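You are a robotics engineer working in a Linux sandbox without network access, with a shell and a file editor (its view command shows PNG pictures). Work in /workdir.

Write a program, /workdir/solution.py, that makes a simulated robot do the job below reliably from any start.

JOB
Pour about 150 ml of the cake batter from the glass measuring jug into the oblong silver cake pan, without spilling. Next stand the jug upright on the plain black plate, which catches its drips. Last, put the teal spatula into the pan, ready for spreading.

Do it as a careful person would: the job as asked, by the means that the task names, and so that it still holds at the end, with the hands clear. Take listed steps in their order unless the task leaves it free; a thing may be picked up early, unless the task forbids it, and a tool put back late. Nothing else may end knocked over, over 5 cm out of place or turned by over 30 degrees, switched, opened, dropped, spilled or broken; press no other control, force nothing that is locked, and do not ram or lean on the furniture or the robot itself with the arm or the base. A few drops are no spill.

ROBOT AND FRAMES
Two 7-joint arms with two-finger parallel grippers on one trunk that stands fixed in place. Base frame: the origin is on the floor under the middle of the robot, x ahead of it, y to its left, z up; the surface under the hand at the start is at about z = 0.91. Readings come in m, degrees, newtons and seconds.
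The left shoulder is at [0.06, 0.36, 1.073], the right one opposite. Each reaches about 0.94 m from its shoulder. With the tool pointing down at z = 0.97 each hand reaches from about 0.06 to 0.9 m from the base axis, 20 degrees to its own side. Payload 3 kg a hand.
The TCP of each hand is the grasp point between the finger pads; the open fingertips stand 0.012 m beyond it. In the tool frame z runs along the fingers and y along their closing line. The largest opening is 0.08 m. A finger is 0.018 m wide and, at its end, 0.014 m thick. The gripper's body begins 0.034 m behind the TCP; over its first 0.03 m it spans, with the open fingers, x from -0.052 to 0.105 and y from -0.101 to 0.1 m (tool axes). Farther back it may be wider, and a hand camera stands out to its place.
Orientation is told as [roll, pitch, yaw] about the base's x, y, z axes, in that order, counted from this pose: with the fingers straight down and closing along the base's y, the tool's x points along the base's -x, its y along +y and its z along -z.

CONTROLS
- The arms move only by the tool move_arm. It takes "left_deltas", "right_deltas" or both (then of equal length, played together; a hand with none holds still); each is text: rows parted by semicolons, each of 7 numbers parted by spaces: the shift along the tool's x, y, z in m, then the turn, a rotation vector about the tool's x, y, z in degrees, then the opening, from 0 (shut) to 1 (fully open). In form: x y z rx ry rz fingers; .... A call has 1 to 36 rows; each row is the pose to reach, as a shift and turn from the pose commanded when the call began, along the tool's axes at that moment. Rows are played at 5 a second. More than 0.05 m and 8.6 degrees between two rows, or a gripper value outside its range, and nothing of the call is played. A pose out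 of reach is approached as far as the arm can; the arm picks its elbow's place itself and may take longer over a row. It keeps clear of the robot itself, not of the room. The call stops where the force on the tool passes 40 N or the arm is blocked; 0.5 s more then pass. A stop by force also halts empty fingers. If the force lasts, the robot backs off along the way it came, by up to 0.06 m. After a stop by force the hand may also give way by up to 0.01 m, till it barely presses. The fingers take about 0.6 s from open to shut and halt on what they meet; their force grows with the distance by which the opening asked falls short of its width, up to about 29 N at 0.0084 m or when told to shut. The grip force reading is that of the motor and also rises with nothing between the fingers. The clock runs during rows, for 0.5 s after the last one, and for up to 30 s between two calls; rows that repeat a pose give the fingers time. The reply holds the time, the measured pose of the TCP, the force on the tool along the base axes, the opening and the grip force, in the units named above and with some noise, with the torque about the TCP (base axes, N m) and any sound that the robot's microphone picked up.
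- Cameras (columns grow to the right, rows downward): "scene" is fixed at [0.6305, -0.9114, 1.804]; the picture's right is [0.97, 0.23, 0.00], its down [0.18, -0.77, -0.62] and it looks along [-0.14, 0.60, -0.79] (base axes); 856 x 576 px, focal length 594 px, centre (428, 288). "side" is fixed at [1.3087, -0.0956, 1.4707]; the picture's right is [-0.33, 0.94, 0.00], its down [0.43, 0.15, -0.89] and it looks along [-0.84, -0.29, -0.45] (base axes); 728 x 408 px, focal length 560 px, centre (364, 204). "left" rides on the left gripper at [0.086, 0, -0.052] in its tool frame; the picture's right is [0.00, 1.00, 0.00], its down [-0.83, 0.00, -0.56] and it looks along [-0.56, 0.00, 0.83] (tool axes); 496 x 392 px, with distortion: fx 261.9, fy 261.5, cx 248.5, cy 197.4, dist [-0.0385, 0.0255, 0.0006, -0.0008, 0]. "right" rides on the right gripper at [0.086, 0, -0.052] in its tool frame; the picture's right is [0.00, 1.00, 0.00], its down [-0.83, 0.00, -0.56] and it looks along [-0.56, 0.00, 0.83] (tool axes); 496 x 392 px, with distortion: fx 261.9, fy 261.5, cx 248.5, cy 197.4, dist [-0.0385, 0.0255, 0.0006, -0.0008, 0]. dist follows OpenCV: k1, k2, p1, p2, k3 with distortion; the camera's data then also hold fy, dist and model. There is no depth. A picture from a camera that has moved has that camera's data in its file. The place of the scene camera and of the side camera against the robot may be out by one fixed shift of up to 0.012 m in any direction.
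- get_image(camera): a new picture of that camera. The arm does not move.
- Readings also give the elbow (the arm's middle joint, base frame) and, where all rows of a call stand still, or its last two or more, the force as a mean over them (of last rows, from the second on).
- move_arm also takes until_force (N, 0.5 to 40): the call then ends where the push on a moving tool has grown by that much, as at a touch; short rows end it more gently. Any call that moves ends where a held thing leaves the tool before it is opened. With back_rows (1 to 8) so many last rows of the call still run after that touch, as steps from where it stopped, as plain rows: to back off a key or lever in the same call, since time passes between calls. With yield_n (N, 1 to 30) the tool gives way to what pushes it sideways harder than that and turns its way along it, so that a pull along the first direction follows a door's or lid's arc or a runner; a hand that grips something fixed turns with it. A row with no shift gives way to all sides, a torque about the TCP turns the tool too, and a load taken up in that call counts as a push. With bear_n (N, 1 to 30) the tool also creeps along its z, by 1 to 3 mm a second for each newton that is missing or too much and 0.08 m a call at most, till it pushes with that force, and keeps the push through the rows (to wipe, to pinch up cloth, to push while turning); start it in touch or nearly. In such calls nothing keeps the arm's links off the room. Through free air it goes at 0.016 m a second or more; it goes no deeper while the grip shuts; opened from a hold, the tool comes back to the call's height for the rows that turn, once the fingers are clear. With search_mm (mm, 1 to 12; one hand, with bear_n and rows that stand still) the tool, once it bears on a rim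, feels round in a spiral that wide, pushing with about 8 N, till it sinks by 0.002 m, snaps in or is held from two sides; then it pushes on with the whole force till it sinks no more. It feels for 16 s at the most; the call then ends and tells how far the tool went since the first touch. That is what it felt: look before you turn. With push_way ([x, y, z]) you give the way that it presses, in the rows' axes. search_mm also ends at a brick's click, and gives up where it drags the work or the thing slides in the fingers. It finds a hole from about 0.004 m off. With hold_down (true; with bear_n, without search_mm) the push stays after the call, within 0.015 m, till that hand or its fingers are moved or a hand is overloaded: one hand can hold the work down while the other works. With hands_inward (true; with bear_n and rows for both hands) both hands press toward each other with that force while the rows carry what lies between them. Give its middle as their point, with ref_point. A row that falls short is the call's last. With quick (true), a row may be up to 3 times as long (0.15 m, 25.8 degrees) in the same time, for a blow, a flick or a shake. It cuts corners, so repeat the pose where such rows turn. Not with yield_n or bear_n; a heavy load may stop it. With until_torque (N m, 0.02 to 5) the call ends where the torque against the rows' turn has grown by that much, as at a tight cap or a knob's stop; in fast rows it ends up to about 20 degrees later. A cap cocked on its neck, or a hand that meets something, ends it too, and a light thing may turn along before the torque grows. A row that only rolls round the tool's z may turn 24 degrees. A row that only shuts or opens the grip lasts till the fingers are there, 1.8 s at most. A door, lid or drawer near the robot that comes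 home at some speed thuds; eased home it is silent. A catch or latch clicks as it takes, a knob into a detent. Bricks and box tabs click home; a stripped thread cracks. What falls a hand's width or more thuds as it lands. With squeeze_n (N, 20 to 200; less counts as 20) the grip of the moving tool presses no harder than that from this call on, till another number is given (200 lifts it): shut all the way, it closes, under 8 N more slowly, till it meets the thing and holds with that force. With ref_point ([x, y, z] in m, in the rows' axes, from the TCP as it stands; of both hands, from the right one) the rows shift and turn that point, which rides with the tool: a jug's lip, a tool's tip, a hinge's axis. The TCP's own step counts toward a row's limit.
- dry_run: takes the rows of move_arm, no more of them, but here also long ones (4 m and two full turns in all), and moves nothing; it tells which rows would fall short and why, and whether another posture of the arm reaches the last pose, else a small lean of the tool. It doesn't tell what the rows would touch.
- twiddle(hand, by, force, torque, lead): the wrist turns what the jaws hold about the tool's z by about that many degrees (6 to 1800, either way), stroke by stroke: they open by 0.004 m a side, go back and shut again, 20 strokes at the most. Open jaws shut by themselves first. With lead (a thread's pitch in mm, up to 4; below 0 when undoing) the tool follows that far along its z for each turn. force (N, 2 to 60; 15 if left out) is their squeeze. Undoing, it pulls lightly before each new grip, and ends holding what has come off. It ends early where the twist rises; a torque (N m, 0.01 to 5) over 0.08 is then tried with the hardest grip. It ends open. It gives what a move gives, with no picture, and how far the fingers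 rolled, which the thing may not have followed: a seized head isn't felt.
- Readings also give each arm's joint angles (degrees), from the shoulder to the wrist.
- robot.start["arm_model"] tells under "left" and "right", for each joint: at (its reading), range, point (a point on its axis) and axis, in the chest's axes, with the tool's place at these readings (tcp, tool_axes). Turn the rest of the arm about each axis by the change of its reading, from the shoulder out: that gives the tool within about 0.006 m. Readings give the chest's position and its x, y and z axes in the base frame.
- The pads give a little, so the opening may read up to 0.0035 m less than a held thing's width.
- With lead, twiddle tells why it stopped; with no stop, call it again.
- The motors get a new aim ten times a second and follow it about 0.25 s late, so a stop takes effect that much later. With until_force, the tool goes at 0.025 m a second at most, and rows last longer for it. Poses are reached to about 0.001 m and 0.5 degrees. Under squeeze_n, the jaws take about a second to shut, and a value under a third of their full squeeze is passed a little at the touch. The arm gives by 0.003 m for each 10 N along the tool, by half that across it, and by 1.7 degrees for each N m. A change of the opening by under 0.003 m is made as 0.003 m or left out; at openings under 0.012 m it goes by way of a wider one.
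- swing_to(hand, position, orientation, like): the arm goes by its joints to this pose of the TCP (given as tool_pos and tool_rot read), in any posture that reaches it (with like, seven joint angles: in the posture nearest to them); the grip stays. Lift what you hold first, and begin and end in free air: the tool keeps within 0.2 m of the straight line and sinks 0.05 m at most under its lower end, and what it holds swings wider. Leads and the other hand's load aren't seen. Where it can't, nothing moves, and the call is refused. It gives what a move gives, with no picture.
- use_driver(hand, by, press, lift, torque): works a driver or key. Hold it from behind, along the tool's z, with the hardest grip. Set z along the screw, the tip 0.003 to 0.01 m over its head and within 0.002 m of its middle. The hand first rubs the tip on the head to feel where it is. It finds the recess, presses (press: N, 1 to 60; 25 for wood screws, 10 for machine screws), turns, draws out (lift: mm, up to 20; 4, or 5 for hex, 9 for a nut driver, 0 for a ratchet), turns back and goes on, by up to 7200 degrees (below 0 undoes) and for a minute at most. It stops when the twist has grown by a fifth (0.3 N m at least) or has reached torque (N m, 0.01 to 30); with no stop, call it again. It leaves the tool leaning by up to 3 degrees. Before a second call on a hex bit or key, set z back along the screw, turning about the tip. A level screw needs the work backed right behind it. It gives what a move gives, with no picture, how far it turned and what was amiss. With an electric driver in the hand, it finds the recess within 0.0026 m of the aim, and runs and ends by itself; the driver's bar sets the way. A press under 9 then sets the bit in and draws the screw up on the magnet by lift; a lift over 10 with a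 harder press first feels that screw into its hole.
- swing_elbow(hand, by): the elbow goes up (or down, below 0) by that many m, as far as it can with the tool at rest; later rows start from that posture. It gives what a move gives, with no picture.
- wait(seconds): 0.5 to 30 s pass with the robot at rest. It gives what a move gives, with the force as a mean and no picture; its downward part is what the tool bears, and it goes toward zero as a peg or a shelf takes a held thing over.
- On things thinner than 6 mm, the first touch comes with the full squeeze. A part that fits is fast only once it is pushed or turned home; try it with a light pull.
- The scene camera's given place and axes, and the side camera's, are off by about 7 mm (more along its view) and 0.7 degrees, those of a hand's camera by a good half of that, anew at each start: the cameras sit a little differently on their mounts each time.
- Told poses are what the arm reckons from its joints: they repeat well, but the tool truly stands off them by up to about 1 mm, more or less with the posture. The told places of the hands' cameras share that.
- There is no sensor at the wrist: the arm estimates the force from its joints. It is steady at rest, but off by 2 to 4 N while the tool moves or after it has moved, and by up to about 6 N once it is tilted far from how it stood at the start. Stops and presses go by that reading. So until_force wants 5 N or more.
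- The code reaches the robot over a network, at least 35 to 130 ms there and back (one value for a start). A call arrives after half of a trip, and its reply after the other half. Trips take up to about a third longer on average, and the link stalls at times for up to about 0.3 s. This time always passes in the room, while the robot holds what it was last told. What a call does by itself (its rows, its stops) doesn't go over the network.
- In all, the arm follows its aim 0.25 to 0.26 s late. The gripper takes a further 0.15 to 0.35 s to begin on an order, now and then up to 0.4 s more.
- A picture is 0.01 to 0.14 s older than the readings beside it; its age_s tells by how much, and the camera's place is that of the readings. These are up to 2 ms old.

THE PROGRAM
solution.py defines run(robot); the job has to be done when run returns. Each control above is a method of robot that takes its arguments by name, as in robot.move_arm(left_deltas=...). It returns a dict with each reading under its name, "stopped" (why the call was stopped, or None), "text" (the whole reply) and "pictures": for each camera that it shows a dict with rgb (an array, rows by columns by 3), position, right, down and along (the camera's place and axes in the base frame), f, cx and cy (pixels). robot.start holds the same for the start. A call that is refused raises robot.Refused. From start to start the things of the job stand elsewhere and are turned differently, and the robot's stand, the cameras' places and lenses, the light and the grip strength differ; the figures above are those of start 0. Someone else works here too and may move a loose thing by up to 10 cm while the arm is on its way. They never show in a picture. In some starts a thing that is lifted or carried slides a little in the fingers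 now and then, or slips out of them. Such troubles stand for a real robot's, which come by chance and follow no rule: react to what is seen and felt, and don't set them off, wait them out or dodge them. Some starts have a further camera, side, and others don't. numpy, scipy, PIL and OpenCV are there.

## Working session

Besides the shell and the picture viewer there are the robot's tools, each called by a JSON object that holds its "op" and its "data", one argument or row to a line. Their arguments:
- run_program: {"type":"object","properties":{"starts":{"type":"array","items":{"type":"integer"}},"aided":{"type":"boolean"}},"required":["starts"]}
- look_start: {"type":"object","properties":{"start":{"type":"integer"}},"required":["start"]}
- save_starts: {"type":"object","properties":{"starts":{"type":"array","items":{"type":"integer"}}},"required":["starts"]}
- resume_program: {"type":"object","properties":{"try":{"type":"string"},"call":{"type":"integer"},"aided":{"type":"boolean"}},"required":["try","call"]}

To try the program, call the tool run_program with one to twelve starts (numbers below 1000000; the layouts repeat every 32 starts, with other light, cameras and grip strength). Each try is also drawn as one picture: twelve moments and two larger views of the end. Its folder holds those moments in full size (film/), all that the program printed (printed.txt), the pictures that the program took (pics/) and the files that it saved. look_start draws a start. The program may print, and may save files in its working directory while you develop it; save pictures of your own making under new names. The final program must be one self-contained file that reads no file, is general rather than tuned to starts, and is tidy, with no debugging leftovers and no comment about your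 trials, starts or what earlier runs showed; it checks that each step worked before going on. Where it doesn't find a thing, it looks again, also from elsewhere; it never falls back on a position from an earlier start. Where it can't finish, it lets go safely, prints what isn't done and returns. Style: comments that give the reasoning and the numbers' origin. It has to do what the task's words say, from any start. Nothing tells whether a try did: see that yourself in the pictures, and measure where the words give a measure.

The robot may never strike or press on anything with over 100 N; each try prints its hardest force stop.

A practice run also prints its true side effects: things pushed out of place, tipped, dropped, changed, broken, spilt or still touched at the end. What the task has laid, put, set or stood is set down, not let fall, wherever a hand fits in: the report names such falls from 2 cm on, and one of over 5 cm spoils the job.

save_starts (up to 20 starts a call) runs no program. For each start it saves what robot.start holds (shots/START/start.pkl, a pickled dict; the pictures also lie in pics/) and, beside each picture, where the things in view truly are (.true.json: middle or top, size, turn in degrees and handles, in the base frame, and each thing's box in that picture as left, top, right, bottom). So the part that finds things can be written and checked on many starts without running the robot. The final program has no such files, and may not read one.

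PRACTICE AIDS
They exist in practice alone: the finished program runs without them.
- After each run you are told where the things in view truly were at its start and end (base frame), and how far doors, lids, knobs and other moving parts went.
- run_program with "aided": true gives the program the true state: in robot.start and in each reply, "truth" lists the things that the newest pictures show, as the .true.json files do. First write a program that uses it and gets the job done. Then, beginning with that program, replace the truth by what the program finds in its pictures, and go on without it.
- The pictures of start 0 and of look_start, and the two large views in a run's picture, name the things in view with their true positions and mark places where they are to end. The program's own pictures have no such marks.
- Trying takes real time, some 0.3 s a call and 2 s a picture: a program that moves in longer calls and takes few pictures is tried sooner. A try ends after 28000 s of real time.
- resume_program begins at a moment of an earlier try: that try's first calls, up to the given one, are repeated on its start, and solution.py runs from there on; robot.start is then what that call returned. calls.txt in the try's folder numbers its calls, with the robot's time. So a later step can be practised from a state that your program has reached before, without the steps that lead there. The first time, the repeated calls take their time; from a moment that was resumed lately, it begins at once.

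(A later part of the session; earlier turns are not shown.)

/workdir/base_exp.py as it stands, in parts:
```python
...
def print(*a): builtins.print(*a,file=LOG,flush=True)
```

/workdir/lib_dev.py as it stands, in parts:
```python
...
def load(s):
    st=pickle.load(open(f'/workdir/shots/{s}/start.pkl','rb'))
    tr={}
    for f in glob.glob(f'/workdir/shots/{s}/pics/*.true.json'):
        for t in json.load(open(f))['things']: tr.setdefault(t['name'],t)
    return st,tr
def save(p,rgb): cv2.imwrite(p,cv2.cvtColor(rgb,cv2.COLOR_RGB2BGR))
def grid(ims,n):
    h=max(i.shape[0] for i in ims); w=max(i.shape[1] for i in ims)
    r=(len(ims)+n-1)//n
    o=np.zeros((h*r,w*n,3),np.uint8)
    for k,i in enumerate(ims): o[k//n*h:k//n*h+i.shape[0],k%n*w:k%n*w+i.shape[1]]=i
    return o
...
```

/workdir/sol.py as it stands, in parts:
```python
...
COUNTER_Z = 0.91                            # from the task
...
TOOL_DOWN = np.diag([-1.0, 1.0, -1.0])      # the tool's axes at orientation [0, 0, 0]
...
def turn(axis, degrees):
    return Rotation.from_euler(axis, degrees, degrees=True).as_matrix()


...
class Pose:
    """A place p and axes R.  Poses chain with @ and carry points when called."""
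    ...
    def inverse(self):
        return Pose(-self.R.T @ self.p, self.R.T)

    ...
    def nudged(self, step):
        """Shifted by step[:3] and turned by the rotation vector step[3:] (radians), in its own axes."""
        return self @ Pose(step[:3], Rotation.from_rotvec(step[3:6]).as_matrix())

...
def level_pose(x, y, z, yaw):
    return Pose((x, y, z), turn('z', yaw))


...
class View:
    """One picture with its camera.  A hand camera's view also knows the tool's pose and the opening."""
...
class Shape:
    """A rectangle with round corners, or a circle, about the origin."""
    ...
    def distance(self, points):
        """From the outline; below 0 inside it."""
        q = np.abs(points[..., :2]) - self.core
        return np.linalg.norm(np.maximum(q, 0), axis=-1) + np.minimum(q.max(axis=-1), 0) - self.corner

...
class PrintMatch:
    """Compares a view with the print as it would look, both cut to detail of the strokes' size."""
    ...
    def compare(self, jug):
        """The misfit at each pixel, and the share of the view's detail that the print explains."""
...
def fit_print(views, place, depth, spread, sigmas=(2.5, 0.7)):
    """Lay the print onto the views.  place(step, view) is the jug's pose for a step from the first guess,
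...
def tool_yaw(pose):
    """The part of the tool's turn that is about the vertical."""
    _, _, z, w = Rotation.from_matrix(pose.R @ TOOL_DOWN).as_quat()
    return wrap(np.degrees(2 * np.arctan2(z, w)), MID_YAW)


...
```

```bash
cd /workdir; cat dev_rec.py dev_truth.py dev_grip.py lib_dev.py build.sh; ls runs
```

```text
# ---- dev only
import pickle, inspect, traceback
LOG = open('log.txt', 'w')
def log(*a): print(*a, file=LOG, flush=True)
REC = []; TRUTH = {}
def _picture(self):
    r = self.robot.get_image(camera=self.side)
    now = {t['name']: t for t in r.get('truth', [])}
    TRUTH.update(now)
    tag = '/'.join([f.function for f in inspect.stack(0)[1:5] if f.function not in ('look', 'run', '<listcomp>', '_run', '<module>')][::-1])
    REC.append(dict(tag=tag, side=self.side, pic=r['pictures'][self.side], width=self.width, truth=dict(TRUTH), fresh=list(now), time=self.reply['time'], mount=self.mount, tool=(self.pose.p, self.pose.R)))
    return View(r['pictures'][self.side], self.width, self.mount)
Arm.picture = _picture
_play = Arm.play
def _logged(self, poses, **o):
    s = _play(self, poses, **o)
    if s or 'out of reach' in self.reply['text'] or 'clear of' in self.reply['text']: log('  STOP', self.side, self.reply['time'], s, o, self.pose.p, self.width, self.reply[self.side + '_wrist_force'], [l for l in self.reply['text'].split('\n') if 'reach' in l or 'clear' in l])
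    return s
Arm.play = _logged
_run = run
def run(robot):
    TRUTH.update({t['name']: t for t in robot.start.get('truth', [])})
    try: _run(robot)
    except Exception: log(traceback.format_exc()); print('CRASH')
    finally: pickle.dump(REC, open('rec.pkl', 'wb'))
def find_pan(view, *a):
    P = level_pose(*TRUTH['oblong cake pan']['centre'][:2], PAN_RIM_Z, wrap(2 * (TRUTH['oblong cake pan']['yaw'] - 90)) / 2)
    return fit_outline(view, view.light, PAN_RIM, P, ridge, (0.01, 0.01, 0.005, 0.05, 0))[0]
def find_plate(view, *a): return Pose((*TRUTH['side plate']['centre'][:2], PLATE_RIM_Z))
def _jug():
    j = TRUTH['glass measuring jug']; return level_pose(*j['centre'][:2], COUNTER_Z, j['yaw']) @ Pose((0.0168, 0, 0))
def find_batter(view, *a): return _jug().shifted(0.04 * UP)
def find_jug(views, guess): return _jug(), 0.04
def refit_jug(view, jug, depth): return _jug()
def find_spatula(view, *a):
    t = TRUTH['teal spatula']; return level_pose(*t['centre'], t['yaw'])
def wall_grip(side, bearing=-22):
    return Pose(R=turn('z', bearing)) @ Pose((-0.055, 0, 0.078), turn('y', -7) @ turn('z', 90 * side) @ TOOL_DOWN)
def _run(robot):
    job = Job(robot); a = job.right
    job.left.move(LEFT_REST); job.pan = find_pan(a.picture())
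    def show(tag):
        r = a.reply; a.picture(); t = TRUTH['glass measuring jug']
        log(tag, r['time'], 'z %.3f' % job.held.p[2], 'w', a.width, 'g', r['right_grip_force'], 'Fz', r['right_wrist_force'][2], 'in hand', (1000 * (job.held.inverse()(t['centre']) - (-0.0168, 0, 0.055))).round(0), 'tilt', t['tilt'], 'dyaw', round(wrap(t['yaw'] - job.held.yaw)), (r['stopped'] or '')[-70:-40])
    for cycle in range(3):
        a.picture(); jug = _jug()
        if TRUTH['glass measuring jug']['tilt'] > 5: return
        grip = wall_grip(1); a.opening = 0.04
        a.move((jug @ grip @ Pose((0, 0, -0.065))).shifted(0.04 * UP)); a.move(jug @ grip @ Pose((0, 0, -0.045)))
        job.close_on(jug, grip, (0.001, 0.02))
        show('shut')
        a.play(a.path(jug.shifted(0.11 * UP) @ grip, speed=0.06)); show('lift')
        for k in range(6):
            if not job.holds(): break
            goal = jug.shifted((0, 0.1 * (k % 2 == 0), 0.11)) @ Pose(R=turn('y', 25 * (k == 2)))
            a.play(a.path(goal @ grip, 0.1, 20, grip.inverse().p)); show('side')
        if job.holds(): job.set_down(jug, 0.04)
        else: robot.wait(seconds=2)
import pickle, json, numpy as np, cv2, glob
def load(s):
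    st=pickle.load(open(f'/workdir/shots/{s}/start.pkl','rb'))
    tr={}
    for f in glob.glob(f'/workdir/shots/{s}/pics/*.true.json'):
        for t in json.load(open(f))['things']: tr.setdefault(t['name'],t)
    return st,tr
def save(p,rgb): cv2.imwrite(p,cv2.cvtColor(rgb,cv2.COLOR_RGB2BGR))
def grid(ims,n):
    h=max(i.shape[0] for i in ims); w=max(i.shape[1] for i in ims)
    r=(len(ims)+n-1)//n
    o=np.zeros((h*r,w*n,3),np.uint8)
    for k,i in enumerate(ims): o[k//n*h:k//n*h+i.shape[0],k%n*w:k%n*w+i.shape[1]]=i
    return o
from scipy.spatial.transform import Rotation as Rot
from scipy.optimize import least_squares
class Cam:
    def __init__(s,p,corr=None):
        s.pic=p; s.rgb=p['rgb']
        A=np.array([p['right'],p['down'],p['along']],float).T
        u,_,vt=np.linalg.svd(A); s.R0=u@vt; s.p0=np.array(p['position'],float)
        s.fx=p['f']; s.fy=p.get('fy',p['f']); s.cx=p['cx']; s.cy=p['cy']; s.d=np.array(p.get('dist',[0]*5),float)
        s.K=np.array([[s.fx,0,s.cx],[0,s.fy,s.cy],[0,0,1]])
        s.set(np.zeros(6) if corr is None else corr)
    def set(s,c):
        s.p=s.p0+s.R0@c[:3]; s.R=s.R0@Rot.from_rotvec(c[3:6]).as_matrix()
    def proj(s,P):
        q=(np.asarray(P,float)-s.p)@s.R
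        z=np.maximum(q[...,2],1e-4); x=q[...,0]/z; y=q[...,1]/z
        k1,k2,p1,p2,k3=s.d; r2=x*x+y*y; f=1+r2*(k1+r2*(k2+r2*k3))
        return np.stack([s.fx*(x*f+2*p1*x*y+p2*(r2+2*x*x))+s.cx,s.fy*(y*f+p1*(r2+2*y*y)+2*p2*x*y)+s.cy],-1)
    def rays(s,uv):
        n=cv2.undistortPoints(np.asarray(uv,float).reshape(-1,1,2),s.K,s.d).reshape(-1,2)
        d=np.c_[n,np.ones(len(n))]@s.R.T
        return d/np.linalg.norm(d,axis=1,keepdims=True)
    def hit(s,uv,z):
        d=s.rays(uv); return s.p+d*((z-s.p[2])/d[:,2])[:,None]
    def sample(s,P,img=None,interp=cv2.INTER_LINEAR):
        uv=s.proj(P).astype(np.float32)
        return cv2.remap(s.rgb if img is None else img,uv[...,0],uv[...,1],interp)
def plane(x0,x1,y0,y1,z,res):
    X,Y=np.meshgrid(np.arange(x0,x1,res),np.arange(y0,y1,res),indexing='ij')
    return np.stack([X,Y,np.full_like(X,z)],-1)
def handeye(cams,c,z=0.91,free_z=True,half=0.22):
    res=0.001
    G=plane(c[0]-half,c[0]+half,c[1]-half,c[1]+half,z,res)
    sift=cv2.SIFT_create(1500)
    F=[]
    for cam in cams:
        cam.set(np.zeros(6))
        im=cv2.cvtColor(cam.sample(G),cv2.COLOR_RGB2GRAY)
        k,d=sift.detectAndCompute(im,None)
        pt=np.array([q.pt for q in k]); P=np.c_[c[0]-half+pt[:,1]*res,c[1]-half+pt[:,0]*res,np.full(len(pt),z)]
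        F.append((P,d,cam.proj(P)))
    M=[]
    for i in range(len(cams)):
        for j in range(i+1,len(cams)):
            ms=cv2.BFMatcher().knnMatch(F[i][1],F[j][1],k=2)
            g=[(m.queryIdx,m.trainIdx) for m,n in ms if m.distance<.7*n.distance and np.linalg.norm(F[i][0][m.queryIdx]-F[j][0][m.trainIdx])<0.02]
            if len(g)>8:
                g=np.array(g); M.append((i,j,F[i][2][g[:,0]],F[j][2][g[:,1]]))
    def f(x):
        for cam in cams: cam.set(x[:6])
        zz=z+x[6]*free_z
        return np.concatenate([(cams[i].hit(a,zz)-cams[j].hit(b,zz))[:,:2].ravel()*1000 for i,j,a,b in M]+[x[:3]/0.004,x[3:6]/0.007,x[6:]/0.003])
    r=least_squares(f,np.zeros(7),loss='cauchy',f_scale=0.5,x_scale=0.001)
    f(r.x)
    return r.x,np.median(np.abs(r.fun)),sum(len(m[2]) for m in M)
#!/bin/bash
cd /workdir; cat src/[a-z]_*.py > ${1:-sol.py}
002_start3
003_start14
004_start0
005_start0
006_start0
006_start1
006_start3
007_start1
007_start3
008_start1
008_start3
009_start1
010_start0
010_start2
010_start5
011_start2
012_start2
013_start2
014_start2
015_start0
015_start11
015_start13
015_start4
015_start6
015_start7
015_start8
015_start9
016_start11
016_start8
016_start9
017_start0
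017_start11
017_start8
```

View /workdir/start0/pics/000_scene.png

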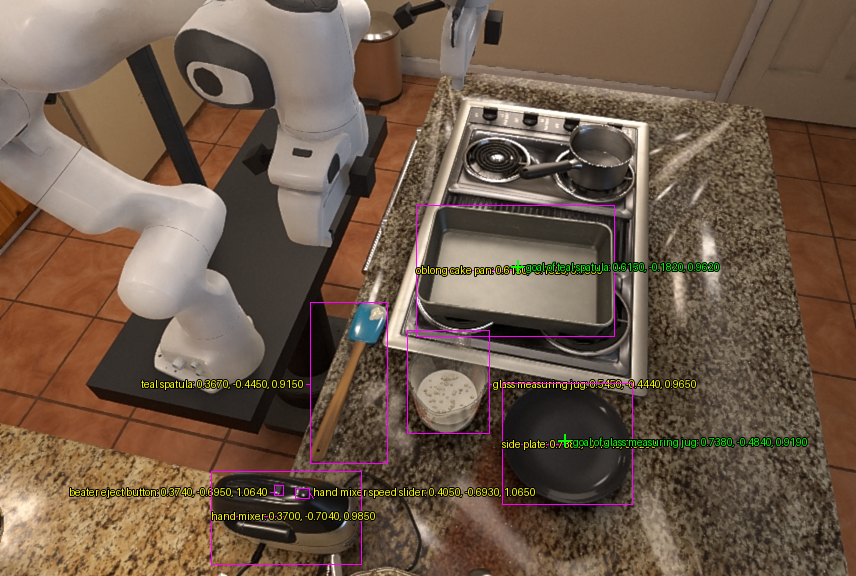

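```bash
cd /workdir; cat > v1.py <<'E'
import sys; from lib_dev import *
R=pickle.load(open(f'runs/{sys.argv[1]}/rec.pkl','rb'))
for i,r in enumerate(R): print(i,r['tag'],r['side'],r['time'],r['width'])
idx=[int(a) for a in sys.argv[2:]]
if idx: save('pics/v.png',grid([R[i]['pic']['rgb'] for i in idx],3))
E
python v1.py 017_start11 2 3 5 8 9 12 | head -40; python v1.py 015_start0 | awk '{print $2,$3}' | uniq -c
```

```text
0 _run_code right 0.0 0.08
1 _run_code right 0.0 0.08
2 show right 11.9 0.0055
3 show right 15.0 0.0055
4 show right 17.2 0.0055
5 show right 19.2 0.0055
6 show right 21.8 0.0055
7 show right 24.3 0.0055
8 show right 26.4 0.0055
9 show right 28.4 0.0055
10 _run_code right 39.3 0.0406
11 show right 46.0 0.0055
12 show right 48.9 0.0055
13 show right 51.0 0.0055
14 show right 53.0 0.0055
15 show right 55.6 0.0055
16 show right 58.1 0.0055
17 show right 60.3 0.0055
18 show right 62.2 0.0052
19 _run_code right 71.1 0.0403
20 show right 77.4 0.0055
21 show right 80.3 0.0055
22 show right 82.4 0.0055
23 show right 85.2 0.0055
24 show right 87.8 0.0052
25 show right 90.2 0.0052
26 show right 92.5 0.0052
27 show right 94.6 0.0046
      2 pour/search right
      1 take_jug/measure_jug/search right
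      4 pour/take_jug/measure_jug right
      1 pour/take_jug right
     31 pour left
      6 stand_jug right
      1 lay_spatula right
      1 lay_spatula/search right
      5 lay_spatula right
```

View /workdir/pics/v.png

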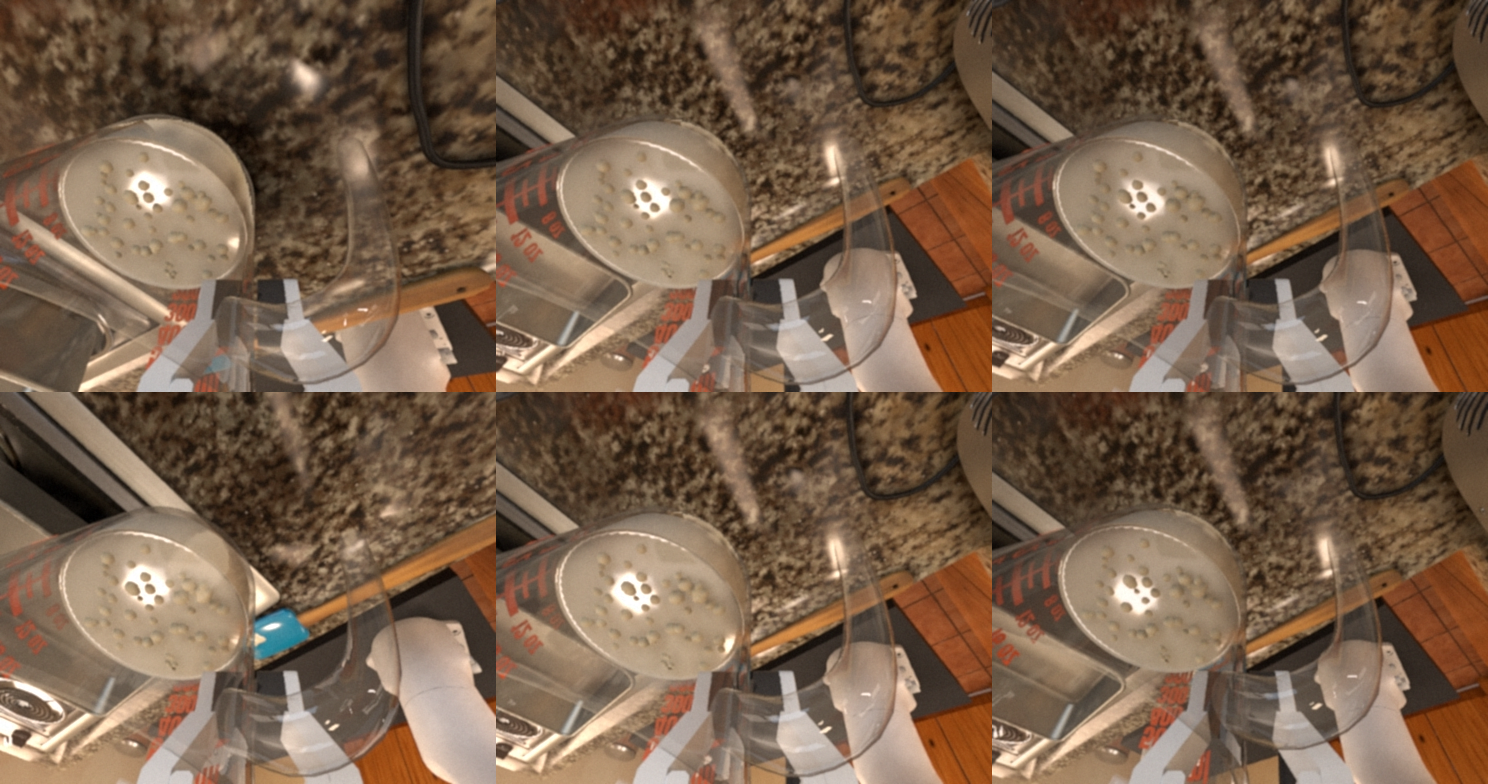

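```bash
cd /workdir; for s in 0 8 11; do echo start $s; grep -v STOP runs/017_start$s/log.txt | cut -c1-150; done; grep STOP runs/017_start11/log.txt | cut -c1-250
```

```text
start 0
shut 10.4 z 0.910 w 0.0055 g 29.0 Fz 2.8 in hand [-1. -1. -0.] tilt 0 dyaw 0 
lift 13.3 z 1.019 w 0.0055 g 28.7 Fz -8.4 in hand [-1. -0. -1.] tilt 2 dyaw 0 
side 15.5 z 1.020 w 0.0055 g 29.4 Fz -6.9 in hand [-1.  0. -1.] tilt 1 dyaw -1 
side 17.6 z 1.020 w 0.0055 g 28.8 Fz -7.4 in hand [-2. -1. -0.] tilt 1 dyaw -1 
side 20.1 z 1.020 w 0.0055 g 28.8 Fz -9.0 in hand [-2. -0. -0.] tilt 26 dyaw -1 
side 22.7 z 1.019 w 0.0055 g 29.1 Fz -7.0 in hand [-1. -1. -0.] tilt 2 dyaw 0 
side 24.9 z 1.019 w 0.0055 g 28.9 Fz -9.0 in hand [-1. -0. -0.] tilt 1 dyaw 0 
side 27.0 z 1.021 w 0.0055 g 28.8 Fz -7.9 in hand [-1. -1. -4.] tilt 1 dyaw -1 
shut 44.0 z 0.911 w 0.0055 g 29.0 Fz -0.1 in hand [-1. -0. -1.] tilt 0 dyaw -1 
lift 46.9 z 1.019 w 0.0055 g 29.2 Fz -6.6 in hand [-2. -0. -1.] tilt 2 dyaw -2 
side 49.0 z 1.019 w 0.0055 g 28.9 Fz -9.4 in hand [-1. -0. -1.] tilt 1 dyaw -1 
side 51.1 z 1.021 w 0.0055 g 29.1 Fz -7.0 in hand [-2.  0. -1.] tilt 1 dyaw -2 
side 53.8 z 1.021 w 0.0053 g 29.0 Fz -8.1 in hand [-1.  0. -3.] tilt 25 dyaw -2 
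side 56.5 z 1.019 w 0.0051 g 29.0 Fz -7.7 in hand [ 0.  2. -8.] tilt 3 dyaw -4 
side 58.6 z 1.020 w 0.0046 g 29.4 Fz -8.2 in hand [  0.   2. -11.] tilt 4 dyaw -7 
side 60.7 z 1.021 w 0.0046 g 28.6 Fz -7.1 in hand [  0.   3. -12.] tilt 4 dyaw -7 
shut 76.4 z 0.911 w 0.0055 g 29.3 Fz -0.9 in hand [-1. -0. -1.] tilt 0 dyaw 0 
lift 79.3 z 1.019 w 0.0055 g 28.7 Fz -9.1 in hand [-1. -1. -2.] tilt 2 dyaw -1 
side 81.5 z 1.020 w 0.0055 g 29.3 Fz -7.6 in hand [-1. -0. -1.] tilt 1 dyaw 0 
side 83.4 z 1.020 w 0.0055 g 29.0 Fz -8.8 in hand [-1. -0. -1.] tilt 1 dyaw 0 
side 86.0 z 1.020 w 0.0055 g 28.9 Fz -8.7 in hand [-1.  0. -1.] tilt 26 dyaw 0 
side 88.5 z 1.019 w 0.0055 g 29.1 Fz -9.3 in hand [-2.  0. -2.] tilt 2 dyaw -1 
side 90.7 z 1.020 w 0.0055 g 29.2 Fz -9.4 in hand [-1. -0. -2.] tilt 1 dyaw -1 
side 92.8 z 1.021 w 0.0055 g 28.9 Fz -8.6 in hand [-2. -0. -2.] tilt 1 dyaw -1 
start 8
shut 12.9 z 0.910 w 0.0055 g 39.8 Fz 0.1 in hand [-2.  1. -0.] tilt 0 dyaw -1 
lift 15.7 z 1.019 w 0.0055 g 40.2 Fz -7.9 in hand [-2.  0. -1.] tilt 2 dyaw -1 
side 18.0 z 1.020 w 0.0055 g 39.8 Fz -7.6 in hand [-2.  1.  0.] tilt 1 dyaw -1 
side 20.2 z 1.021 w 0.0055 g 40.1 Fz -6.8 in hand [-1.  1. -1.] tilt 1 dyaw -1 
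side 22.6 z 1.021 w 0.0053 g 39.3 Fz -7.0 in hand [-1.  1. -3.] tilt 25 dyaw -2 
side 25.1 z 1.020 w 0.0055 g 40.2 Fz -6.9 in hand [-1.  1. -3.] tilt 2 dyaw -3 
side 27.1 z 1.021 w 0.0055 g 39.9 Fz -7.1 in hand [-1.  1. -3.] tilt 2 dyaw -2 
side 29.3 z 1.019 w 0.0053 g 40.5 Fz -7.2 in hand [-1.  1. -3.] tilt 2 dyaw -2 
shut 45.8 z 0.911 w 0.0055 g 39.7 Fz 0.3 in hand [-2.  1. -1.] tilt 0 dyaw -2 
lift 48.7 z 1.019 w 0.0055 g 39.8 Fz -7.6 in hand [-2.  0. -1.] tilt 2 dyaw -2 
side 50.7 z 1.020 w 0.0055 g 39.9 Fz -7.5 in hand [-2.  1. -1.] tilt 1 dyaw -2 
side 52.8 z 1.019 w 0.0055 g 40.0 Fz -7.9 in hand [-2.  1. -1.] tilt 1 dyaw -2 
side 55.2 z 1.022 w 0.0053 g 39.8 Fz -7.7 in hand [-2.  1. -2.] tilt 25 dyaw -3 
side 57.7 z 1.019 w 0.0055 g 40.0 Fz -7.0 in hand [-2.  1. -1.] tilt 1 dyaw -2 
side 59.8 z 1.021 w 0.0055 g 39.9 Fz -7.6 in hand [-2.  1. -1.] tilt 1 dyaw -2 
side 62.0 z 1.020 w 0.0055 g 40.1 Fz -7.0 in hand [-1.  1. -1.] tilt 1 dyaw -2 
shut 78.6 z 0.911 w 0.0055 g 40.3 Fz 0.5 in hand [-2.  0. -1.] tilt 0 dyaw -1 
lift 81.5 z 1.019 w 0.0055 g 40.0 Fz -7.6 in hand [-2.  1. -1.] tilt 2 dyaw -2 
side 83.5 z 1.021 w 0.0055 g 39.8 Fz -7.7 in hand [-2.  0. -1.] tilt 1 dyaw -1 
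side 85.6 z 1.020 w 0.0055 g 40.2 Fz -7.2 in hand [-1.  1. -1.] tilt 1 dyaw -2 
side 88.0 z 1.020 w 0.0055 g 40.3 Fz -7.4 in hand [-1.  1. -1.] tilt 26 dyaw -1 
side 90.7 z 1.021 w 0.0055 g 40.2 Fz -6.9 in hand [-1.  1. -1.] tilt 2 dyaw -2 
side 92.8 z 1.020 w 0.0055 g 39.8 Fz -7.2 in hand [-2. -0. -1.] tilt 1 dyaw -1 
side 94.8 z 1.020 w 0.0055 g 39.5 Fz -7.3 in hand [-2.  1. -1.] tilt 1 dyaw -1 
start 11
shut 11.9 z 0.911 w 0.0055 g 32.6 Fz 1.8 in hand [-2.  0. -1.] tilt 0 dyaw 0 
lift 15.0 z 1.018 w 0.0055 g 33.0 Fz -7.3 in hand [-2.  0. -1.] tilt 2 dyaw 0 
side 17.2 z 1.021 w 0.0055 g 33.0 Fz -6.8 in hand [-2.  0. -2.] tilt 1 dyaw 0 
side 19.2 z 1.020 w 0.0055 g 32.6 Fz -7.7 in hand [-1.  1. -1.] tilt 1 dyaw 0 
side 21.8 z 1.020 w 0.0055 g 32.9 Fz -6.3 in hand [-2.  1. -1.] tilt 26 dyaw 0 
side 24.3 z 1.020 w 0.0055 g 33.3 Fz -7.2 in hand [-2. -0. -2.] tilt 1 dyaw 0 
side 26.4 z 1.020 w 0.0055 g 33.5 Fz -7.3 in hand [-2.  0. -1.] tilt 1 dyaw 0 
side 28.4 z 1.020 w 0.0055 g 32.7 Fz -6.2 in hand [-2. -0. -1.] tilt 1 dyaw 0 
shut 46.0 z 0.911 w 0.0055 g 32.9 Fz 1.2 in hand [-2.  0. -1.] tilt 0 dyaw 0 
lift 48.9 z 1.018 w 0.0055 g 33.4 Fz -8.1 in hand [-1.  0. -8.] tilt 2 dyaw -2 
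side 51.0 z 1.021 w 0.0055 g 32.9 Fz -7.2 in hand [-1.  1. -8.] tilt 1 dyaw -1 
side 53.0 z 1.021 w 0.0055 g 33.6 Fz -7.7 in hand [-1.  0. -8.] tilt 1 dyaw -1 
side 55.6 z 1.019 w 0.0055 g 33.4 Fz -5.9 in hand [-1.  0. -8.] tilt 26 dyaw -1 
side 58.1 z 1.021 w 0.0055 g 33.1 Fz -7.6 in hand [-2.  0. -8.] tilt 2 dyaw -1 
side 60.3 z 1.020 w 0.0055 g 33.7 Fz -7.4 in hand [-1.  1. -8.] tilt 2 dyaw -1 
side 62.2 z 1.019 w 0.0052 g 32.8 Fz -7.3 in hand [ -1.   1. -13.] tilt 3 dyaw -4 
shut 77.4 z 0.911 w 0.0055 g 33.0 Fz 0.1 in hand [-2.  1. -1.] tilt 0 dyaw 0 
lift 80.3 z 1.018 w 0.0055 g 33.2 Fz -7.3 in hand [-1.  1. -8.] tilt 3 dyaw -2 
side 82.4 z 1.021 w 0.0055 g 32.9 Fz -7.3 in hand [-1.  0. -7.] tilt 1 dyaw -1 
side 85.2 z 1.021 w 0.0055 g 33.0 Fz -8.3 in hand [-1.  0. -8.] tilt 2 dyaw -2 
side 87.8 z 1.019 w 0.0052 g 33.1 Fz -7.3 in hand [  0.   1. -11.] tilt 25 dyaw -4 
side 90.2 z 1.021 w 0.0052 g 33.4 Fz -7.5 in hand [ -0.   2. -12.] tilt 3 dyaw -4 
side 92.5 z 1.020 w 0.0052 g 33.0 Fz -7.6 in hand [ -0.   2. -12.] tilt 3 dyaw -3 
side 94.6 z 1.020 w 0.0046 g 33.1 Fz -7.3 in hand [  1.   3. -16.] tilt 4 dyaw -6 
  STOP right 33.7 stopped in row 13 (right hand): the force on the tool changed by as much as was asked; the commanded pose now lies on the row's line, as far along as the tool got {'until_force': 5} [ 0.4774 -0.4698  0.9898] 0.0055 [-0.3, 0.2, -6.4]
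  STOP right 66.3 stopped in row 8 (right hand): the force on the tool changed by as much as was asked; the commanded pose now lies on the row's line, as far along as the tool got {'until_force': 5} [ 0.4763 -0.4709  1.0019] 0.0052 [0.6, 1.6, -5.3] [
  STOP right 98.3 stopped in row 5 (right hand): the force on the tool changed by as much as was asked; the commanded pose now lies on the row's line, as far along as the tool got {'until_force': 5} [ 0.4719 -0.4682  1.0061] 0.0046 [0.3, 0.9, -6.8] [
```

```bash
cd /workdir; ./build.sh; cat > h1.py <<'E'
import sys,time; from lib_dev import *
exec(open('sol.py').read())
def wall_grip(side, bearing=-22):
    return Pose(R=turn('z', bearing)) @ Pose((-0.055, 0, 0.078), turn('y', -7) @ turn('z', 90 * side) @ TOOL_DOWN)
for run in sys.argv[1:]:
    R=pickle.load(open(f'runs/{run}/rec.pkl','rb'))
    grip=wall_grip(1); ims=[]
    for i,r in enumerate(R):
        if r['tag']!='show': base=Pose(); continue
        v=View(r['pic'],r['width']); tool=Pose(*r['tool'])
        t=r['truth']['glass measuring jug']
        t0=time.process_time()
        def place(step,view=None): return tool@base.nudged(step)@grip.inverse()
        sc=[]
        for s in np.arange(-0.003,0.0131,0.002):
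            j=place(np.array([0,0,s,0,0,0])); sc.append((PrintMatch(v,j,0.04,2.5).compare(j)[1],s))
        s=max(sc)[1]; base=base.nudged(np.array([0,0,s,0,0,0]))
        step,m=fit_print([v],place,0.04,(0.002,0.001,0.003,0.02,0.05,0.03))
        base=base.nudged(step); j=place(np.zeros(6))
        nom=tool@grip.inverse()
        print(i,'s0 %.0f %.2f'%(s*1000,max(sc)[0]),'match %.2f'%m,'t %.1f'%(time.process_time()-t0),(1000*base.p).round(1),Rotation.from_matrix(base.R).as_rotvec(degrees=True).round(1),'err',(1000*(j((-0.0168,0,0.055))-t['centre'])).round(1),'truth',(1000*(nom.inverse()(t['centre'])-(-0.0168,0,0.055))).round(0))
E
python h1.py 017_start11 017_start0
```

```text
2 s0 1 0.65 match 0.55 t 2.1 [ 0.1 -0.   1.3] [ 0.  -0.6 -0. ] err [1.3 2.3 0. ] truth [-2.  0. -1.]
3 s0 1 0.55 match 0.51 t 1.1 [-0.2  0.3  2.6] [-0.1 -0.1  0.1] err [ 0.6  1.6 -1.2] truth [-2.  0. -1.]
4 s0 1 0.64 match 0.56 t 1.3 [-0.2  0.8  2.5] [-0.1  0.2  0. ] err [ 0.5  1.5 -1.1] truth [-2.  0. -2.]
5 s0 -1 0.61 match 0.54 t 1.7 [-0.9  1.   2.4] [0.  0.5 0.3] err [ 0.2  0.7 -0.9] truth [-1.  1. -1.]
6 s0 1 0.26 match 0.15 t 1.2 [-0.8  0.9  4.9] [1.  0.1 0.2] err [ 0.4  0.7 -3.9] truth [-2.  1. -1.]
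7 s0 -1 0.66 match 0.53 t 1.6 [-1.1  1.1  2.8] [0.2 0.8 0.4] err [-0.1  1.7 -0.8] truth [-2. -0. -2.]
8 s0 1 0.60 match 0.56 t 0.8 [-1.1  1.2  3.4] [0.5 0.6 0.3] err [ 0.1  1.9 -1.8] truth [-2.  0. -1.]
9 s0 -1 0.65 match 0.54 t 1.4 [-1.5  1.4  2.2] [0.2 1.  0.5] err [-0.7  1.2 -0.8] truth [-2. -0. -1.]
11 s0 1 0.64 match 0.57 t 1.5 [-0.5  0.1  0.3] [-0.3  0.2  0.5] err [0.8 1.6 0.4] truth [-2.  0. -1.]
12 s0 9 0.54 match 0.54 t 1.7 [-1.6  0.1  8. ] [-0.3 -0.3  1.8] err [ 0.6  1.3 -0.6] truth [-1.  0. -8.]
13 s0 1 0.57 match 0.54 t 1.4 [-1.8  0.7  7.4] [-0.4 -0.2  1.7] err [ 0.5  0.6 -0.3] truth [-1.  1. -8.]
14 s0 1 0.69 match 0.58 t 1.0 [-1.9  0.9  7.7] [-0.6 -0.1  1.8] err [-0.2  1.2 -0.1] truth [-1.  0. -8.]
15 s0 -1 0.38 match 0.40 t 1.1 [-1.8  1.1  6.9] [-0.7  0.6  2. ] err [-0.2  0.4  0.2] truth [-1.  0. -8.]
16 s0 1 0.69 match 0.54 t 1.0 [-2.1  1.3  7.6] [-0.6  0.5  2.1] err [-0.1  1.1 -0.3] truth [-2.  0. -8.]
17 s0 -1 0.63 match 0.52 t 1.4 [-2.2  1.2  6.7] [-0.7  0.6  2.3] err [ 0.2 -0.2  1.2] truth [-1.  1. -8.]
18 s0 7 0.49 match 0.49 t 0.9 [-3.8  2.5 12.5] [-0.3  0.2  4.6] err [-0.7 -0.3 -0.1] truth [ -1.   1. -13.]
20 s0 3 0.60 match 0.56 t 1.1 [-0.8  0.1  1.6] [-0.1 -0.   0.4] err [ 1.1  1.7 -0.5] truth [-2.  1. -1.]
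21 s0 7 0.55 match 0.52 t 1.7 [-1.6  0.4  8.1] [-0.1 -0.   1.7] err [ 1.1  1.1 -0.6] truth [-1.  1. -8.]
22 s0 1 0.63 match 0.53 t 1.0 [-1.7  0.7  7.9] [-0.2 -0.2  1.7] err [ 0.3  1.3 -1.2] truth [-1.  0. -7.]
23 s0 1 0.66 match 0.57 t 1.4 [-1.7  1.   7.8] [-0.1 -0.4  2. ] err [ 0.1  1.3 -0.4] truth [-1.  0. -8.]
24 s0 5 0.35 match 0.39 t 1.4 [-3.3  1.1 12.6] [ 0.2 -1.1  4. ] err [ 0.2 -0.2 -1.4] truth [  0.   1. -11.]
25 s0 1 0.48 match 0.50 t 1.2 [-3.9  1.  12.9] [ 0.2 -1.8  4. ] err [ 0.8  0.9 -1.3] truth [ -0.   2. -12.]
26 s0 1 0.62 match 0.48 t 1.6 [-3.9  0.7 13.7] [ 0.  -1.6  4. ] err [ 1.   1.4 -1.9] truth [ -0.   2. -12.]
27 s0 5 0.40 match 0.51 t 1.9 [-6.8  1.2 14.1] [-0.8 -2.5  7.6] err [-0.4 -0.2  0.3] truth [  1.   3. -16.]
2 s0 3 0.54 match 0.54 t 1.4 [-1.5  0.6  2.1] [-0.2  0.1  0.6] err [ 1.9 -1.3 -2. ] truth [-1. -1. -0.]
3 s0 3 0.54 match 0.47 t 1.1 [-1.9  1.1  3.9] [-0.1  0.1  0.9] err [ 1.6 -1.3 -2.9] truth [-1. -0. -1.]
4 s0 1 0.57 match 0.51 t 1.3 [-2.2  1.5  3.8] [-0.1  0.5  1. ] err [ 1.5 -0.5 -3.3] truth [-1.  0. -1.]
5 s0 -1 0.62 match 0.51 t 1.5 [-2.8  1.8  2.4] [-0.4  1.4  1.3] err [ 2.8 -0.9 -2.6] truth [-2. -1. -0.]
6 s0 -1 0.37 match 0.37 t 1.2 [-4.1  2.2  2.1] [-0.   1.6  2.4] err [ 2.7  0.4 -2. ] truth [-2. -0. -0.]
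7 s0 1 0.54 match 0.44 t 1.3 [-3.3  2.2  2.7] [0.1 1.2 2. ] err [ 2.8 -0.1 -2.4] truth [-1. -1. -0.]
8 s0 -1 0.49 match 0.44 t 1.5 [-3.3  2.3  1.5] [-0.3  1.5  1.9] err [ 2.5  0.7 -1.8] truth [-1. -0. -0.]
9 s0 5 0.53 match 0.41 t 1.4 [-3.   2.5  5.3] [-0.5  1.2  2. ] err [ 2.6  0.4 -2.2] truth [-1. -1. -4.]
11 s0 5 0.53 match 0.49 t 1.8 [-0.9  0.2  4.4] [ 0.3 -1.4  0.8] err [ 1.  -2.3 -3.6] truth [-1. -0. -1.]
12 s0 1 0.61 match 0.42 t 1.4 [-2.5  0.3  5.5] [ 0.2 -0.5  1.5] err [ 1.6 -2.8 -4.5] truth [-2. -0. -1.]
13 s0 -1 0.56 match 0.46 t 1.6 [-3.   0.4  4.6] [-0.1  0.2  1.9] err [ 1.6 -1.9 -3.5] truth [-1. -0. -1.]
14 s0 1 0.56 match 0.48 t 1.5 [-2.8  0.7  4.6] [-0.1 -0.   1.7] err [ 1.4 -2.3 -4.1] truth [-2.  0. -1.]
15 s0 3 0.37 match 0.36 t 1.8 [-4.3  0.4  6.7] [-0.2 -0.   2.9] err [ 2.1 -0.6 -4.1] truth [-1.  0. -3.]
16 s0 5 0.31 match 0.36 t 1.4 [-5.7  0.4 11.1] [-0.4 -2.1  5. ] err [ 1.5 -1.6 -3.6] truth [ 0.  2. -8.]
17 s0 3 0.18 match 0.41 t 1.8 [-7.1  0.6 11.2] [-1.5 -2.8  7.8] err [ 1.7 -0.6 -1.6] truth [  0.   2. -11.]
18 s0 1 0.48 match 0.43 t 1.8 [-7.9  0.9 10.3] [-1.9 -2.6  8.1] err [ 1.5  0.2 -0.5] truth [  0.   3. -12.]
20 s0 3 0.44 match 0.49 t 1.6 [-1.   0.2  4.6] [ 0.4 -0.4  0.2] err [ 0.9 -2.3 -3.1] truth [-1. -0. -1.]
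21 s0 1 0.65 match 0.47 t 1.3 [-2.   0.2  5.4] [ 0.2 -0.1  0.7] err [ 1.7 -2.6 -3.4] truth [-1. -1. -2.]
22 s0 1 0.61 match 0.48 t 1.1 [-1.9  0.2  5.8] [ 0.2 -0.2  0.5] err [ 1.3 -2.8 -4.6] truth [-1. -0. -1.]
23 s0 -1 0.61 match 0.49 t 1.0 [-2.2  0.5  4.9] [-0.1  0.5  0.8] err [ 1.6 -1.5 -3.9] truth [-1. -0. -1.]
24 s0 -1 0.35 match 0.35 t 1.4 [-3.3  0.2  4.7] [-0.1  0.7  1. ] err [ 1.9 -0.7 -3.7] truth [-1.  0. -1.]
25 s0 1 0.55 match 0.39 t 1.2 [-3.4  0.2  4.5] [-0.5  0.8  1.3] err [ 1.6 -2.7 -3.2] truth [-2.  0. -2.]
26 s0 -1 0.49 match 0.40 t 1.1 [-2.6  0.   4.3] [-0.6  0.4  1.1] err [ 1.5 -1.7 -3. ] truth [-1. -0. -2.]
27 s0 1 0.48 match 0.41 t 1.1 [-2.5  0.2  4. ] [-0.7  0.4  1.2] err [ 1.6 -2.3 -2.4] truth [-2. -0. -2.]
```

```bash
cd /workdir; cat > h2.py <<'E'
import sys,time; from lib_dev import *
exec(open('sol.py').read())
def wall_grip(side, bearing=-22):
    return Pose(R=turn('z', bearing)) @ Pose((-0.055, 0, 0.078), turn('y', -7) @ turn('z', 90 * side) @ TOOL_DOWN)
# hand: bar +-0.033 x +-0.101, camera x to 0.105, y +-0.03
pts=np.array([(x,y,-0.034) for x in (-0.04,0,0.04) for y in np.linspace(-0.101,0.101,9)]+[(x,y,-0.04) for x in (0.07,0.105) for y in (-0.03,0,0.03)])
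for s in range(20):
    st,tr=load(s); j=tr['glass measuring jug']; p=np.array(tr['oblong cake pan']['centre'])
    jug=level_pose(*j['centre'][:2],COUNTER_Z,j['yaw'])@Pose((0.0168,0,0))
    mix=p+(-0.245,-0.522,0); bowl=p+(0.067,-0.684,0)
    o=[]
    for sd in (1,-1):
        for b in (30,-30):
            P=(jug@wall_grip(sd,b))(pts)
            d=Shape(0.099,0.052,0.03).distance(P-mix).min(); d2=np.linalg.norm((P-bowl)[:,:2],axis=1).min()-0.12
            o.append('%4.0f %4.0f y%4.0f |'%(d*1000,d2*1000,tool_yaw(jug@wall_grip(sd,b))))
    pl=np.array(tr['side plate']['centre'])-p; sp=np.array(tr['teal spatula']['centre'])-p if 'teal spatula' in tr else p*0
    print('%2d'%s,(jug.p-p)[:2].round(3),'%4d'%j['yaw'],*o, pl[:2].round(2), sp[:2].round(2), tr.get('teal spatula',{}).get('yaw'))
print([ (k,v['size']) for k,v in tr.items() if 'size' in v])
E
python h2.py
```

```text
 0 [-0.072 -0.279]  -96  158  266 y  24 |  169  252 y -36 |  158  266 y 204 |  169  250 y 144 | [ 0.12 -0.3 ] [-0.25 -0.26] 89.0
 1 [-0.026 -0.392]  -83   54  136 y  37 |  100  130 y -23 |  115  136 y 217 |  100  130 y 157 | [ 0.2 -0.3] [-0.25 -0.28] -93.0
 2 [-0.    -0.314]  105  186  110 y-135 |   75   97 y 165 |  123  110 y  45 |   75   97 y -15 | [ 0.24 -0.34] [-0.25 -0.25] -90.0
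 3 [-0.06  -0.341]  -91  105  201 y  29 |  126  189 y -31 |  115  201 y 209 |  126  189 y 149 | [ 0.22 -0.37] [-0.25 -0.26] 89.0
 4 [-0.046 -0.404]  177   89  141 y -63 |   82   40 y-123 |   89   84 y 117 |   68   40 y  57 | [ 0.22 -0.39] [-0.25 -0.26] 89.0
 5 [-0.081 -0.296] -125  145  241 y  -5 |  138  254 y -65 |  145  241 y 175 |  138  195 y 115 | [ 0.2  -0.31] [-0.25 -0.26] 89.0
 6 [-0.082 -0.294]  105  142  138 y-135 |   34  152 y 165 |   78  138 y  45 |   34  152 y -15 | [ 0.19 -0.32] [-0.25 -0.26] 89.0
 7 [-0.095 -0.349]  -89   87  210 y  31 |  101  196 y -29 |   87  210 y 211 |  101  196 y 151 | [ 0.12 -0.39] [-0.25 -0.28] 88.0
 8 [-0.055 -0.319]   90  126  101 y 210 |   29  127 y 150 |   60  101 y  30 |   29  146 y -30 | [ 0.17 -0.3 ] [-0.25 -0.26] 89.0
 9 [-0.059 -0.263]   53   72  159 y 173 |  100  212 y 113 |   72  159 y  -7 |  108  277 y -67 | [ 0.21 -0.36] [-0.25 -0.26] 89.0
10 [-0.088 -0.296] -152  149  241 y -32 |  142  223 y -92 |  149  241 y 148 |  121  168 y  88 | [ 0.24 -0.33] [-0.25 -0.26] 89.0
11 [-0.1   -0.297]   68   41  137 y 188 |   43  183 y 128 |   41  137 y   8 |   43  247 y -52 | [ 0.16 -0.31] [-0.25 -0.25] 84.0
12 [-0.072 -0.295]  -43   88  230 y  77 |  142  252 y  17 |  153  237 y-103 |  142  252 y 197 | [ 0.2 -0.3] [-0.25 -0.26] 89.0
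13 [-0.084 -0.347]   15  -15  124 y 135 |   38  193 y  75 |  -15  185 y -45 |  102  193 y-105 | [ 0.17 -0.29] [-0.25 -0.26] 89.0
14 [-0.045 -0.287]   -7   84  184 y 113 |  123  236 y  53 |   84  249 y -67 |  179  236 y-127 | [ 0.22 -0.32] [-0.25 -0.26] 89.0
15 [-0.075 -0.274]   56   56  153 y 176 |   84  206 y 116 |   56  153 y  -4 |   90  271 y -64 | [ 0.17 -0.32] [-0.25 -0.27] -87.0
16 [-0.092 -0.341]  -94   94  217 y  26 |  109  203 y -34 |   94  217 y 206 |  109  194 y 146 | [ 0.16 -0.33] [-0.25 -0.26] 89.0
17 [-0.093 -0.261]   71   76  168 y 191 |   74  206 y 131 |   76  168 y  11 |   74  264 y -49 | [ 0.22 -0.29] [-0.24 -0.23] 91.0
18 [-0.026 -0.336]  -45   63  175 y  75 |  137  199 y  15 |  127  186 y-105 |  137  199 y 195 | [ 0.24 -0.31] [-0.25 -0.18] 87.0
19 [-0.04  -0.241]    9  102  204 y 129 |  155  275 y  69 |  102  253 y -51 |  220  279 y-111 | [ 0.21 -0.35] [-0.25 -0.26] 89.0
[('glass measuring jug', [0.176, 0.124, 0.111]), ('oblong cake pan', [0.241, 0.34, 0.058]), ('side plate', [0.2, 0.197, 0.02]), ('teal spatula', [0.311, 0.058, 0.011]), ('hand mixer', [0.104, 0.198, 0.15])]
```

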